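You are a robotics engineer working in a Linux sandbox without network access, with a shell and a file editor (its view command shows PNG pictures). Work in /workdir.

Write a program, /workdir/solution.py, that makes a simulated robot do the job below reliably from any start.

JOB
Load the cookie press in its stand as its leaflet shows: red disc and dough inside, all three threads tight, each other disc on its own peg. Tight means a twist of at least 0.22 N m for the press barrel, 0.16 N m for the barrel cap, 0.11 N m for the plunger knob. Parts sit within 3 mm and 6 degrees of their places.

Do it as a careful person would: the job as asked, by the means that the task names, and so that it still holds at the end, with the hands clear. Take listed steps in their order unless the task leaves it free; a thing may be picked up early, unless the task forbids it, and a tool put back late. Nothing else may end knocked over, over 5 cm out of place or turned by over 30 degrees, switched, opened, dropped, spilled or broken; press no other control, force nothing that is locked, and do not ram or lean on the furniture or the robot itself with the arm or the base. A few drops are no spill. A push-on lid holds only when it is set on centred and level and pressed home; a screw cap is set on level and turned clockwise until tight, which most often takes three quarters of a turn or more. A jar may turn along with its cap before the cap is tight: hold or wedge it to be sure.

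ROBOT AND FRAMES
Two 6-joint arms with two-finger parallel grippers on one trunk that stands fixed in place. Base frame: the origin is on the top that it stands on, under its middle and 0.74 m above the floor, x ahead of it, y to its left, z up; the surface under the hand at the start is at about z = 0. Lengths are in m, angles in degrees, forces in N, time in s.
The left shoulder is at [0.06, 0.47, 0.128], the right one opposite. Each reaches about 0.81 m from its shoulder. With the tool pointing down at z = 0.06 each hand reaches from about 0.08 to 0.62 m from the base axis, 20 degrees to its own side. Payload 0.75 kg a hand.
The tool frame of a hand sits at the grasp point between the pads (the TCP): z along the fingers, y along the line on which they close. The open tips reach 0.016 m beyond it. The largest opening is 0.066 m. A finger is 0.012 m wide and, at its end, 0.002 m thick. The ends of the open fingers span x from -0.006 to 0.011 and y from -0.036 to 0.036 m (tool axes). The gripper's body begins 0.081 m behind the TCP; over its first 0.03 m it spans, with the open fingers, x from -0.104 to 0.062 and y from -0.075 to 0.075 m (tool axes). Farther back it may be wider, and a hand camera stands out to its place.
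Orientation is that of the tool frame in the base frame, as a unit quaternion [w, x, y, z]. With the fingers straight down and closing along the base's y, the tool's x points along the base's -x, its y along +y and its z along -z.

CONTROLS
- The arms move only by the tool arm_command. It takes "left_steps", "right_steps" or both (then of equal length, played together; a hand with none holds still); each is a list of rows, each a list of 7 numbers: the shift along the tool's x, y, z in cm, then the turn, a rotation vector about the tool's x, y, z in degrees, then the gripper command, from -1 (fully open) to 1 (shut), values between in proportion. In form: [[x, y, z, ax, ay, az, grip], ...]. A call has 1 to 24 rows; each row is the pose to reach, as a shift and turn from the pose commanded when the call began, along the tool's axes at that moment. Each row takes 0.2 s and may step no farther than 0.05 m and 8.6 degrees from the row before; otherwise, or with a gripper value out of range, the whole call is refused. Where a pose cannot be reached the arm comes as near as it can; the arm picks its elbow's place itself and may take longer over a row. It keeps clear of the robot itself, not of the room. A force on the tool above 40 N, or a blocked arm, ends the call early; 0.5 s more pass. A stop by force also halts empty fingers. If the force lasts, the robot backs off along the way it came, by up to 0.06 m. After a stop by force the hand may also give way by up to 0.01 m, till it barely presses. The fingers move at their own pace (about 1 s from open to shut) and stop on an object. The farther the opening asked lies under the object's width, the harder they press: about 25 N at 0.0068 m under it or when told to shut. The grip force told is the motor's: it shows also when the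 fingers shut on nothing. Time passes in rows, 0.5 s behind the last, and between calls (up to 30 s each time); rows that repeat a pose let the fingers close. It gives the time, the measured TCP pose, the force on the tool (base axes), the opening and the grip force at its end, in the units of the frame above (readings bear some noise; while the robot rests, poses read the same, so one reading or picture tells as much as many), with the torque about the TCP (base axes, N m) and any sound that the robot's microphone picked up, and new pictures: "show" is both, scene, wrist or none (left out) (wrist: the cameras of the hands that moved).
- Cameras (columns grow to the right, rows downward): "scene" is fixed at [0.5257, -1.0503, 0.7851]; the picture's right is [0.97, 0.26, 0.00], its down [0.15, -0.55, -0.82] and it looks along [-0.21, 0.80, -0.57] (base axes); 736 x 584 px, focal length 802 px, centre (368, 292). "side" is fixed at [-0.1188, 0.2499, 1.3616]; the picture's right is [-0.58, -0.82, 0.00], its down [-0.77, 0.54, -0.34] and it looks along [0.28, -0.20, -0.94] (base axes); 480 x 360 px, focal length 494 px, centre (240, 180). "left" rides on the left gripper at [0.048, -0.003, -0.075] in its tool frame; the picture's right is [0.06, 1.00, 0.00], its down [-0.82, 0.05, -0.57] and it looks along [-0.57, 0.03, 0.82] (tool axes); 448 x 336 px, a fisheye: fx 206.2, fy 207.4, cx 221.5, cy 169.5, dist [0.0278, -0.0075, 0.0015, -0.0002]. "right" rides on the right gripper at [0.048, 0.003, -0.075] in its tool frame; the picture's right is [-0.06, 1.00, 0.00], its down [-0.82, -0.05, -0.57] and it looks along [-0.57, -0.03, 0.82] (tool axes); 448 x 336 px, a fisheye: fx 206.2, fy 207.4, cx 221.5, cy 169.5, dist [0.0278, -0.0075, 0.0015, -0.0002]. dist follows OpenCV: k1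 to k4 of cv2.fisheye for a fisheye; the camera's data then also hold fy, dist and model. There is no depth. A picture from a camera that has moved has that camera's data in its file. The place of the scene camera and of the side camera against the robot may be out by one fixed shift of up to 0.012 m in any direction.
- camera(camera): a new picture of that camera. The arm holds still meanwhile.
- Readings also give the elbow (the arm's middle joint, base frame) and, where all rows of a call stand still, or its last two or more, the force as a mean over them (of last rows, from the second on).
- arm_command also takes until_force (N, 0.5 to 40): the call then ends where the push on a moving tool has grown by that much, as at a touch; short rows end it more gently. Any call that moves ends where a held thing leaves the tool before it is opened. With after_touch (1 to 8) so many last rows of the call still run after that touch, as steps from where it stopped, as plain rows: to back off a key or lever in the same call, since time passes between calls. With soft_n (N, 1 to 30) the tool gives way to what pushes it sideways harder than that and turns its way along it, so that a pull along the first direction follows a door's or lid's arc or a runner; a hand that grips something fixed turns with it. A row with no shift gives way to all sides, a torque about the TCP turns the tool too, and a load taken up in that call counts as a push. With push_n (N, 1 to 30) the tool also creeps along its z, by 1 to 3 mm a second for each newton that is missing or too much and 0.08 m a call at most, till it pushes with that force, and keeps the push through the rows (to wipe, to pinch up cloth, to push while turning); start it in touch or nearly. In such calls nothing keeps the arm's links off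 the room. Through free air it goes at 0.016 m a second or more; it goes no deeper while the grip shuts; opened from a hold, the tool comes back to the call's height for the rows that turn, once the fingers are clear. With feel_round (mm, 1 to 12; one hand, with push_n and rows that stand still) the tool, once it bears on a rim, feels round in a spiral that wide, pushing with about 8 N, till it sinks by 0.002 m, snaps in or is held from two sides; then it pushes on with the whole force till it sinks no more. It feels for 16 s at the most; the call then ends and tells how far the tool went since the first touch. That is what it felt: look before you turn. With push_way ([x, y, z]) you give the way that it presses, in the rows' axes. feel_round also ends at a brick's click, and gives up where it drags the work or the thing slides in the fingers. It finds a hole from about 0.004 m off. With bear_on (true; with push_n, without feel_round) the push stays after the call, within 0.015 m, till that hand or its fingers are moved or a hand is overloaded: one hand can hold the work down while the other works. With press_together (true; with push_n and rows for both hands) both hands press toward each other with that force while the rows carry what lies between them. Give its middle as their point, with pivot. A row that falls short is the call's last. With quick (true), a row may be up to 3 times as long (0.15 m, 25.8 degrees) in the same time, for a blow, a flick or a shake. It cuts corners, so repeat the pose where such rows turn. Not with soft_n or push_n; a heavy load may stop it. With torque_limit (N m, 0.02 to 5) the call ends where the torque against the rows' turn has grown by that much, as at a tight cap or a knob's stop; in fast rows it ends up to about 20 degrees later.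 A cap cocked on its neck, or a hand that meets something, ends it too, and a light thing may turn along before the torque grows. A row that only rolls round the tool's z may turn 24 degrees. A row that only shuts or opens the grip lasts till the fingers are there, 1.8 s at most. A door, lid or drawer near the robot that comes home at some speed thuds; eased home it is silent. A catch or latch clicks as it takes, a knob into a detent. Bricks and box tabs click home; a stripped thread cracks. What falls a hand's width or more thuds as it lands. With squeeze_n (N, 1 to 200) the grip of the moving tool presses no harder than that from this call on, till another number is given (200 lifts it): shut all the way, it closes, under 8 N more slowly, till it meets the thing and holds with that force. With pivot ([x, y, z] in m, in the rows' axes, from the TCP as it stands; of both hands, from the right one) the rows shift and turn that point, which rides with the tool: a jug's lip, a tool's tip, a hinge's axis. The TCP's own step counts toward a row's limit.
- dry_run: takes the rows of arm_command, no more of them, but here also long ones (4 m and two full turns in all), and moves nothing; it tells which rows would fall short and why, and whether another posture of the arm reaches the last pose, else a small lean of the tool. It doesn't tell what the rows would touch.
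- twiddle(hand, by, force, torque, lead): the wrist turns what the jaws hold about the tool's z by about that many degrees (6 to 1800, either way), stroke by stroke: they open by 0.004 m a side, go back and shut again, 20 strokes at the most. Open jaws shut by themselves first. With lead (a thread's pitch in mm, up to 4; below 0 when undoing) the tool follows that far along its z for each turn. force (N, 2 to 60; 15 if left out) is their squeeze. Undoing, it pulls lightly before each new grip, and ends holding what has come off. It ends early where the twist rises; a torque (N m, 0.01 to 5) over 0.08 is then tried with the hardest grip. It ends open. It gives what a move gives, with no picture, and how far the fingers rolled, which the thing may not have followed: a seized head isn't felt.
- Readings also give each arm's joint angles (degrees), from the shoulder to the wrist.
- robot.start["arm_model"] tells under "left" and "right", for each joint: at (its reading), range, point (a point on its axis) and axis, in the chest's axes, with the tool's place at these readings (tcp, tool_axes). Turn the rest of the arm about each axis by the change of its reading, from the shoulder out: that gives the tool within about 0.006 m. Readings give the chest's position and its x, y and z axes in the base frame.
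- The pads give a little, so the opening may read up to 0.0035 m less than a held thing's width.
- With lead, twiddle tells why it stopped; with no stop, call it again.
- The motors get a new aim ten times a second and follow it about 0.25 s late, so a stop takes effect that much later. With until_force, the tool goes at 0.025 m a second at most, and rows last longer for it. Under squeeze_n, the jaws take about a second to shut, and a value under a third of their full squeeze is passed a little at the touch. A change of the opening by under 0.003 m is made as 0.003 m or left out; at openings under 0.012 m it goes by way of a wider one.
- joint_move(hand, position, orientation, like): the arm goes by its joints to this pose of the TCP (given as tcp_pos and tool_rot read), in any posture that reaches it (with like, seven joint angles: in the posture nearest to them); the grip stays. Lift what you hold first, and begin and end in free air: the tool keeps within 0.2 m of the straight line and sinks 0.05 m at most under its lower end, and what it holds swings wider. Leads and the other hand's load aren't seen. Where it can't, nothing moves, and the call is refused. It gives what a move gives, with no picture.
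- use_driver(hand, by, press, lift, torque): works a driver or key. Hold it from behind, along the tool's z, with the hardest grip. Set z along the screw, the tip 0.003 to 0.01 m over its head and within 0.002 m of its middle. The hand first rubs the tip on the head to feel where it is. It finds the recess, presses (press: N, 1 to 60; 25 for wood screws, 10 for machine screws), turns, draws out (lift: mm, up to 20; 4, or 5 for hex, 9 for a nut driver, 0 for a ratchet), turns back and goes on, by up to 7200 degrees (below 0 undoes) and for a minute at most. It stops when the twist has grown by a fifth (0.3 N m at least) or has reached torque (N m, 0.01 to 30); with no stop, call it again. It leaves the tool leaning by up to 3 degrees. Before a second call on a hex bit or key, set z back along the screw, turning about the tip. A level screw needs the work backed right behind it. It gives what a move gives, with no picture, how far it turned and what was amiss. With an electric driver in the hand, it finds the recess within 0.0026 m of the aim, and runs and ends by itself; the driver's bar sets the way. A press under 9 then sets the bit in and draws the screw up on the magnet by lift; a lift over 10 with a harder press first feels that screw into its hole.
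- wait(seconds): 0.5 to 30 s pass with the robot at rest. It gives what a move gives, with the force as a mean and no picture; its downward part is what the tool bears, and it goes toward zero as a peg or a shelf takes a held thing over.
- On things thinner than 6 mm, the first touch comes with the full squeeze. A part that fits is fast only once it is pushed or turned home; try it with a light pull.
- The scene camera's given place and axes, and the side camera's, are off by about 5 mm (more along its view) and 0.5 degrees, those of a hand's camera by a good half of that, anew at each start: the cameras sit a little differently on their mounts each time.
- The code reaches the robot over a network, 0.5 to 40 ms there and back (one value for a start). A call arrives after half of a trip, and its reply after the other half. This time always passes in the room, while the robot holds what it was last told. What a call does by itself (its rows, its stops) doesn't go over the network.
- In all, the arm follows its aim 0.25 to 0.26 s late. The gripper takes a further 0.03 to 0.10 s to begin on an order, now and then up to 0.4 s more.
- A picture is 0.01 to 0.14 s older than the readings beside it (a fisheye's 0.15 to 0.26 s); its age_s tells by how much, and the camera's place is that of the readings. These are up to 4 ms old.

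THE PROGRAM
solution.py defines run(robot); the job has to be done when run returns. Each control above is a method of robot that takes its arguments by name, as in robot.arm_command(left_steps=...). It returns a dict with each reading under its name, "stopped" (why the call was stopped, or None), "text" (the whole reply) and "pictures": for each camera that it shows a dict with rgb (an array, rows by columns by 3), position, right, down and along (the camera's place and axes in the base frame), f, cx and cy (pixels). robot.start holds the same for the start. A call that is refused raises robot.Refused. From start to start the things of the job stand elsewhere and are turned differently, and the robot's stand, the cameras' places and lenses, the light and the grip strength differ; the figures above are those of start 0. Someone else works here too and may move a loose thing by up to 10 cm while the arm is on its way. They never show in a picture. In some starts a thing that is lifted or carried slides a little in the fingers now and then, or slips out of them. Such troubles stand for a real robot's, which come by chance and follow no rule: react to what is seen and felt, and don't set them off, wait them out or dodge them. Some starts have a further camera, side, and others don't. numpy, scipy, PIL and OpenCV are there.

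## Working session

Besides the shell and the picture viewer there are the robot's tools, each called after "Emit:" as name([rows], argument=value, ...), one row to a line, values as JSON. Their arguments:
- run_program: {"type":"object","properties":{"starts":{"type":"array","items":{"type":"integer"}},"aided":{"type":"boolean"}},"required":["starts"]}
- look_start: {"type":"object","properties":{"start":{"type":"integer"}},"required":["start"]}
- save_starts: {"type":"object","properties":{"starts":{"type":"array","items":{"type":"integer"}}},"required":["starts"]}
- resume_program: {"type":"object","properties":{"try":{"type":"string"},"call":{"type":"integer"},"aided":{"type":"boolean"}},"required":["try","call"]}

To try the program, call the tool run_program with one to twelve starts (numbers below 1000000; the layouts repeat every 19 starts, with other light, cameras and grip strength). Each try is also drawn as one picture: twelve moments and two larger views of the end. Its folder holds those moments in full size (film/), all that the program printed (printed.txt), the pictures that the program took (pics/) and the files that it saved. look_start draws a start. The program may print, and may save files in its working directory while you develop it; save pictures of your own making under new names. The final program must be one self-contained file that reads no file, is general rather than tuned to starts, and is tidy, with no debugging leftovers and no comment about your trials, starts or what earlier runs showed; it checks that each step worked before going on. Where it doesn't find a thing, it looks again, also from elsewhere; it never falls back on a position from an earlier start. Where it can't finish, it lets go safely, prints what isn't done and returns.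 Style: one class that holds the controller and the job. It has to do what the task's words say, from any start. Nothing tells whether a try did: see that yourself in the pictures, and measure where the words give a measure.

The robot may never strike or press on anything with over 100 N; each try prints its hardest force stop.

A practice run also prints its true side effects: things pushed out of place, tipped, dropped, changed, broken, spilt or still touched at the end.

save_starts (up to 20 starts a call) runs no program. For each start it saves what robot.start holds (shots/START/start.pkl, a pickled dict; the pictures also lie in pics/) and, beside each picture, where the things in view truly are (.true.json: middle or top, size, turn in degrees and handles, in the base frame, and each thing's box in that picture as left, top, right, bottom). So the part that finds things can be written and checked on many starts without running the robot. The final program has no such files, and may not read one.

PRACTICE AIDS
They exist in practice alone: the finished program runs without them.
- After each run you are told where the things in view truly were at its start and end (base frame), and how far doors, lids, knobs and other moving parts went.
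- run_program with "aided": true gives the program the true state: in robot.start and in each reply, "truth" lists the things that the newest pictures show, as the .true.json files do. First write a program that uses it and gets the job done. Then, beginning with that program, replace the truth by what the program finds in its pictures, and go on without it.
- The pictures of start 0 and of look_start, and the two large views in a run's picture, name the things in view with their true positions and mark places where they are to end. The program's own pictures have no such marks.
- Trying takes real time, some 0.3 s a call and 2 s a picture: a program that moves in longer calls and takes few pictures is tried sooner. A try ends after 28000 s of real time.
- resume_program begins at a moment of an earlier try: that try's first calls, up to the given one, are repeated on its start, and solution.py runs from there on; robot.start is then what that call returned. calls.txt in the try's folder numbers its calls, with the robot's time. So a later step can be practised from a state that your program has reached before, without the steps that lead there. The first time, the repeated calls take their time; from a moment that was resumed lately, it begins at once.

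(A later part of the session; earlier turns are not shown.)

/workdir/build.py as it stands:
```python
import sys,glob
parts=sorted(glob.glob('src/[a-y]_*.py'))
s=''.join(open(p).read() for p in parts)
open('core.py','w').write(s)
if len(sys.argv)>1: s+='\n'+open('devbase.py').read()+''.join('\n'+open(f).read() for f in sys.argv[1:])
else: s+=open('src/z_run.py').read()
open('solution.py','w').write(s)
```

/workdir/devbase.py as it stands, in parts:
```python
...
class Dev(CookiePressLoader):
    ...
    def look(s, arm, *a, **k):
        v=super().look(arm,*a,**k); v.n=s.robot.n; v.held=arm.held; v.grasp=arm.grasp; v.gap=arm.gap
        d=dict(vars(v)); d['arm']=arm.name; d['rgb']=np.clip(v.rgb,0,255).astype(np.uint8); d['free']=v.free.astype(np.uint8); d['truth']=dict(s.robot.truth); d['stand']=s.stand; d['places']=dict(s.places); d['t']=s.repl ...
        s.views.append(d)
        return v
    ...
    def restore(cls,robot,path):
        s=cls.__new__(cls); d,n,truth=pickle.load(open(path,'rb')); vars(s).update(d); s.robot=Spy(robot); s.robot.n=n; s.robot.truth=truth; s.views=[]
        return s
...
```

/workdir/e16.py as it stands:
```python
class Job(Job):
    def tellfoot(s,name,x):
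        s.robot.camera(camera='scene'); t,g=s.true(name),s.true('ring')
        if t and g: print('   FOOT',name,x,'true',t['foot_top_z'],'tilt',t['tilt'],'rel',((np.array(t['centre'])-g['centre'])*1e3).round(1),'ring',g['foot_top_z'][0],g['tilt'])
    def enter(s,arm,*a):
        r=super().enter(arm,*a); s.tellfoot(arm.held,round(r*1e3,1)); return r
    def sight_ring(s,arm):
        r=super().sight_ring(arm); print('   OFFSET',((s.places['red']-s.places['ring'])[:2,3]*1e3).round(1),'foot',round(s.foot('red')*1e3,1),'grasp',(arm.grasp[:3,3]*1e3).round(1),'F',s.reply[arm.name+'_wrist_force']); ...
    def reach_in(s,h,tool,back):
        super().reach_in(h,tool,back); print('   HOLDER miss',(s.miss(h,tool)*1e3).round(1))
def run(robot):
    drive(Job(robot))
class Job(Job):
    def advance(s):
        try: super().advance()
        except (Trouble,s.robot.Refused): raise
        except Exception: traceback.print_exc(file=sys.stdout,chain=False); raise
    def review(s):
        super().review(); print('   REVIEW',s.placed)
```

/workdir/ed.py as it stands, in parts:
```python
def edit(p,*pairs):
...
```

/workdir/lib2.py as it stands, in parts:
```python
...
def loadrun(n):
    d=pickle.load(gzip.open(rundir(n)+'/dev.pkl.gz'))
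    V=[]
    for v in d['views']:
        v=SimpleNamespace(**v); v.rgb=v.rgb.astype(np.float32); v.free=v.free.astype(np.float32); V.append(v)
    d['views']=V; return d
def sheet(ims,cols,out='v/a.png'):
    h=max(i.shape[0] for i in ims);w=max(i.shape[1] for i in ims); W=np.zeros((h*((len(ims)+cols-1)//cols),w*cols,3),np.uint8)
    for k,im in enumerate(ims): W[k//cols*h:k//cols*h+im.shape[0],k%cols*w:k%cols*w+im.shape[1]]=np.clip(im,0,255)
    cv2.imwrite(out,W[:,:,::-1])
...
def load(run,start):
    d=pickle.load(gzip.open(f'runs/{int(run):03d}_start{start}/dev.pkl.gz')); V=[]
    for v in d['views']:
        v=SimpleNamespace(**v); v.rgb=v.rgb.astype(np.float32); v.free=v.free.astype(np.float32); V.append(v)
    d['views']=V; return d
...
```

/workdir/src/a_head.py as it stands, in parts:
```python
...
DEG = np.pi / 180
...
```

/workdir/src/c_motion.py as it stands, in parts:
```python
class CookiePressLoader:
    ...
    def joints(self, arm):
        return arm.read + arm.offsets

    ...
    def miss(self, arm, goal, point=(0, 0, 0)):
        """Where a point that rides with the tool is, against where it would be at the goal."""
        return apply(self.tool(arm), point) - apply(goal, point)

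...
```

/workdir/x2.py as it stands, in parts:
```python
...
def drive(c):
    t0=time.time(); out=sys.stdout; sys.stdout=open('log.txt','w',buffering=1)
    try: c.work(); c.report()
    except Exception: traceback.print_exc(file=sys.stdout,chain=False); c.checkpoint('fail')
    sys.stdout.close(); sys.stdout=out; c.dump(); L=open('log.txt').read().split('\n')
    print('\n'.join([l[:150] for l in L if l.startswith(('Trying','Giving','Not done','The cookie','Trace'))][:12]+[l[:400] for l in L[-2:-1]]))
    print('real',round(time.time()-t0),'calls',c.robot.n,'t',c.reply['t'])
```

Emit:
run_program(starts=[115,113,114,121], aided=true)

```text
start 115: the program ran to its end; ended at 1822 s after 1397 calls; force stops 0; side effects: none; picture: runs/085_start115/film.png
truly, at the start (base frame, m): press stand middle [0.296, -0.085, 0.028], turned -144.0 degrees; nose ring middle [0.125, 0.127, 0.01], turned -96.0 degrees; blue disc middle [0.233, -0.29, 0.016], turned -97.0 degrees; red disc middle [0.306, -0.299, 0.016], turned -97.0 degrees; green disc middle [0.38, -0.308, 0.016], turned -97.0 degrees; yellow disc middle [0.453, -0.318, 0.016], turned -97.0 degrees; chilled dough log middle [0.228, 0.275, 0.034], turned -99.0 degrees; press plunger middle [0.484, -0.033, 0.045], turned 63.0 degrees; press barrel middle [0.449, 0.155, 0.026], turned 11.0 degrees; barrel cap middle [0.248, 0.104, 0.009], turned -51.0 degrees; plunger knob middle [0.489, -0.16, 0.016], turned -69.0 degrees; ribbed drainer middle [0.343, -0.304, 0.007], turned -97.0 degrees; white saucer middle [0.228, 0.275, 0.007], turned -99.0 degrees; press leaflet middle [0.634, -0.03, 0.133], turned -90.0 degrees
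truly, at the end (base frame, m): press stand middle [0.3, -0.086, 0.028], turned -145.0 degrees; nose ring middle [0.356, -0.046, 0.032], turned -95.0 degrees; blue disc middle [0.309, -0.118, 0.041], turned 162.0 degrees; red disc middle [0.357, -0.046, 0.028], turned -79.0 degrees; green disc middle [0.273, -0.068, 0.041], turned 31.0 degrees; yellow disc middle [0.24, -0.128, 0.041], turned -54.0 degrees; chilled dough log middle [0.358, -0.045, 0.061], turned 65.0 degrees; press plunger middle [0.356, -0.046, 0.136], turned -135.0 degrees; press barrel middle [0.356, -0.046, 0.081], turned -85.0 degrees; barrel cap middle [0.356, -0.046, 0.128], turned 105.0 degrees; plunger knob middle [0.356, -0.046, 0.185], turned 111.0 degrees; sugar bee middle [0.305, -0.58, 0.038], turned 0.0 degrees; sugar bee middle [0.253, -0.58, 0.038], turned 0.0 degrees; cake pillar middle [0.357, -0.58, 0.05], turned -90.0 degrees; ribbed drainer middle [0.343, -0.304, 0.007], turned -97.0 degrees; white saucer middle [0.228, 0.275, 0.007], turned -99.0 degrees
Trying again: the barrel's thread did not catch, so its other end goes down.
Trying again: the left hand does not hold the plunger part.
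Trying again: the left hand does not hold the plunger part.
Trying again: the left hand does not hold the plunger part.
Trying again: the left hand does not hold the plunger part.
Trying again: the left hand does not hold the plunger part.
The cookie press is loaded.
  TRUTH ring [-0.8 -0.6] z22 t0 y-95 | red [-1.6 -0.1] z25 t0 y-79 | barrel [-0.8 -0.6] z31 t0 y-85 | dough [-3.  -0.3] z31 t0 y65 | plunger [-0.8 -0.6] z91 t0 y-135 | cap [-0.8 -0.6] z119 t0 y105 | knob [-0.8 -0.6] z169 t0 y111 | blue [-1.  -0.6] z38 t0 y162 | green [-0.2  1.8] z38 t0 y31 | yellow [-2.8 -0. ] z38 t0 y-54
real 2217 calls 1377 t 1821.5

start 113: the program ran to its end; ended at 1635 s after 1282 calls; force stops 0; side effects: none; picture: runs/085_start113/film.png
truly, at the start (base frame, m): press stand middle [0.259, 0.034, 0.028], turned -93.0 degrees; nose ring middle [0.12, 0.03, 0.01], turned 37.0 degrees; blue disc middle [0.153, -0.216, 0.016], turned -87.0 degrees; red disc middle [0.226, -0.212, 0.016], turned -87.0 degrees; green disc middle [0.3, -0.209, 0.016], turned -87.0 degrees; yellow disc middle [0.374, -0.205, 0.016], turned -87.0 degrees; chilled dough log middle [0.207, 0.379, 0.034], turned -84.0 degrees; press plunger middle [0.373, 0.065, 0.045], turned 7.0 degrees; press barrel middle [0.045, 0.183, 0.026], turned 121.0 degrees; barrel cap middle [0.397, -0.047, 0.009], turned -37.0 degrees; plunger knob middle [0.083, -0.057, 0.016], turned 102.0 degrees; ribbed drainer middle [0.263, -0.21, 0.007], turned -87.0 degrees; white saucer middle [0.207, 0.379, 0.007], turned -84.0 degrees; press leaflet middle [0.584, 0.07, 0.133], turned -90.0 degrees; cake pillar middle [0.307, -0.48, 0.05], turned -90.0 degrees; sugar bee middle [0.255, -0.48, 0.038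], turned 0.0 degrees
truly, at the end (base frame, m): press stand middle [0.267, 0.03, 0.028], turned -94.0 degrees; nose ring middle [0.271, 0.097, 0.032], turned 11.0 degrees; blue disc middle [0.298, 0.017, 0.041], turned -151.0 degrees; red disc middle [0.271, 0.097, 0.028], turned -51.0 degrees; green disc middle [0.235, 0.022, 0.041], turned 88.0 degrees; yellow disc middle [0.26, -0.045, 0.041], turned -61.0 degrees; chilled dough log middle [0.27, 0.096, 0.061], turned -158.0 degrees; press plunger middle [0.271, 0.098, 0.136], turned 141.0 degrees; press barrel middle [0.271, 0.097, 0.081], turned -153.0 degrees; barrel cap middle [0.271, 0.097, 0.128], turned 125.0 degrees; plunger knob middle [0.271, 0.098, 0.185], turned -4.0 degrees; cake pillar middle [0.307, -0.48, 0.05], turned -90.0 degrees; sugar bee middle [0.255, -0.48, 0.038], turned 0.0 degrees; sugar bee middle [0.203, -0.48, 0.038], turned 0.0 degrees; cake pillar middle [0.307, -0.535, 0.05], turned -90.0 degrees; sugar bee middle [0.255, -0.535, 0.038], turned 0.0 degrees
Trying again: the barrel part slipped from the fingers.
The cookie press is loaded.
  TRUTH ring [ 0.9 -0.7] z22 t0 y11 | red [ 0.9 -0.7] z25 t0 y-51 | barrel [ 0.9 -0.7] z31 t0 y-153 | dough [ 2.  -1.6] z31 t0 y-158 | plunger [-0.1 -0.8] z91 t0 y141 | cap [ 0.9 -0.7] z119 t0 y125 | knob [-0.1 -0.8] z169 t0 y-4 | blue [-1.2 -0.2] z38 t0 y-151 | green [-1.8  0.6] z38 t0 y88 | yellow [-0.7 -1.8] z38 t0 y-61
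real 2176 calls 1281 t 1634.8

start 114: the program ran to its end; ended at 1623 s after 1241 calls; force stops 0; side effects: none; picture: runs/085_start114/film.png
truly, at the start (base frame, m): press stand middle [0.207, -0.053, 0.028], turned 155.0 degrees; nose ring middle [0.43, 0.34, 0.01], turned -38.0 degrees; blue disc middle [0.233, -0.242, 0.016], turned -112.0 degrees; red disc middle [0.302, -0.269, 0.016], turned -112.0 degrees; green disc middle [0.371, -0.297, 0.016], turned -112.0 degrees; yellow disc middle [0.44, -0.324, 0.016], turned -112.0 degrees; chilled dough log middle [0.257, 0.248, 0.034], turned -75.0 degrees; press plunger middle [0.138, 0.115, 0.045], turned 68.0 degrees; press barrel middle [0.482, 0.205, 0.026], turned -3.0 degrees; barrel cap middle [0.26, 0.122, 0.009], turned 175.0 degrees; plunger knob middle [0.39, 0.127, 0.016], turned -73.0 degrees; ribbed drainer middle [0.337, -0.283, 0.007], turned -112.0 degrees; white saucer middle [0.257, 0.248, 0.007], turned -75.0 degrees; press leaflet middle [0.634, -0.03, 0.133], turned -90.0 degrees
truly, at the end (base frame, m): press stand middle [0.211, -0.067, 0.028], turned 152.0 degrees; nose ring middle [0.27, -0.099, 0.032], turned -105.0 degrees; blue disc middle [0.184, -0.09, 0.041], turned 32.0 degrees; red disc middle [0.272, -0.1, 0.028], turned -50.0 degrees; green disc middle [0.215, -0.034, 0.041], turned -20.0 degrees; yellow disc middle [0.144, -0.032, 0.041], turned 10.0 degrees; chilled dough log middle [0.272, -0.101, 0.061], turned 77.0 degrees; press plunger middle [0.27, -0.1, 0.136], turned -178.0 degrees; press barrel middle [0.27, -0.099, 0.081], turned -97.0 degrees; barrel cap middle [0.27, -0.099, 0.128], turned -24.0 degrees; plunger knob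 middle [0.27, -0.1, 0.185], turned 43.0 degrees; sugar bee middle [0.305, -0.58, 0.038], turned 0.0 degrees; sugar bee middle [0.253, -0.58, 0.038], turned 0.0 degrees; cake pillar middle [0.357, -0.58, 0.05], turned -90.0 degrees; ribbed drainer middle [0.337, -0.283, 0.007], turned -112.0 degrees; sugar bee middle [0.305, -0.635, 0.038], turned 0.0 degrees
Trying again: the barrel's thread did not catch, so its other end goes down.
Trying again: the left arm cannot reach [ 0.27 -0.09  0.12].
Trying again: the left arm cannot reach [ 0.27 -0.09  0.13].
The cookie press is loaded.
  TRUTH ring [0.9 0.6] z22 t0 y-105 | red [-1.4  0.5] z25 t0 y-50 | barrel [0.9 0.6] z31 t0 y-97 | dough [-1.8  1.4] z31 t0 y77 | plunger [0.4 1.4] z91 t0 y-178 | cap [0.9 0.6] z119 t0 y-24 | knob [0.4 1.4] z169 t0 y43 | blue [1. 1.] z38 t0 y32 | green [-0.  1.] z38 t0 y-20 | yellow [-0.4  0.6] z38 t0 y10
real 2059 calls 1233 t 1623.0

start 121: the program ran to its end; ended at 1669 s after 1278 calls; force stops 0; side effects: none; picture: runs/085_start121/film.png
truly, at the start (base frame, m): press stand middle [0.373, 0.019, 0.028], turned -170.0 degrees; nose ring middle [0.271, 0.182, 0.01], turned -169.0 degrees; blue disc middle [0.236, -0.232, 0.016], turned -84.0 degrees; red disc middle [0.31, -0.224, 0.016], turned -84.0 degrees; green disc middle [0.384, -0.216, 0.016], turned -84.0 degrees; yellow disc middle [0.457, -0.207, 0.016], turned -84.0 degrees; chilled dough log middle [0.249, 0.329, 0.034], turned -88.0 degrees; press plunger middle [0.485, 0.273, 0.045], turned -108.0 degrees; press barrel middle [0.137, -0.009, 0.026], turned -109.0 degrees; barrel cap middle [0.457, 0.16, 0.009], turned 68.0 degrees; plunger knob middle [0.4, -0.107, 0.016], turned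 -96.0 degrees; ribbed drainer middle [0.347, -0.22, 0.007], turned -84.0 degrees; white saucer middle [0.249, 0.329, 0.007], turned -88.0 degrees; press leaflet middle [0.618, 0.013, 0.133], turned -89.0 degrees; cake pillar middle [0.357, -0.53, 0.05], turned -90.0 degrees; sugar bee middle [0.305, -0.53, 0.038], turned 0.0 degrees
truly, at the end (base frame, m): press stand middle [0.379, 0.016, 0.028], turned -172.0 degrees; nose ring middle [0.445, 0.025, 0.032], turned -167.0 degrees; blue disc middle [0.372, -0.016, 0.041], turned 136.0 degrees; red disc middle [0.446, 0.025, 0.028], turned 13.0 degrees; green disc middle [0.361, 0.045, 0.041], turned -75.0 degrees; yellow disc middle [0.302, 0.005, 0.041], turned -74.0 degrees; chilled dough log middle [0.447, 0.023, 0.061], turned -88.0 degrees; press plunger middle [0.445, 0.025, 0.136], turned 22.0 degrees; press barrel middle [0.445, 0.025, 0.081], turned -52.0 degrees; barrel cap middle [0.445, 0.025, 0.128], turned -126.0 degrees; plunger knob middle [0.445, 0.025, 0.185], turned 52.0 degrees; sugar bee middle [0.253, -0.53, 0.038], turned 0.0 degrees; sugar bee middle [0.305, -0.53, 0.038], turned 0.0 degrees; cake pillar middle [0.357, -0.53, 0.05], turned -90.0 degrees; sugar bee middle [0.253, -0.585, 0.038], turned 0.0 degrees; sugar bee middle [0.305, -0.585, 0.038], turned 0.0 degrees
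Trying again: the right hand cannot bring the red part to its place.
The cookie press is loaded.
  TRUTH ring [1.4 0.3] z22 t0 y-167 | red [0.4 0.4] z25 t0 y13 | barrel [1.4 0.3] z31 t0 y-52 | dough [-0.3  2.5] z31 t0 y-88 | plunger [1.4 0.3] z91 t0 y22 | cap [1.4 0.3] z119 t0 y-126 | knob [1.4 0.3] z169 t0 y52 | blue [-0.6 -1.3] z38 t0 y136 | green [1.8 0.8] z38 t0 y-75 | yellow [1.8 0.2] z38 t0 y-74
real 2276 calls 1278 t 1668.7
```

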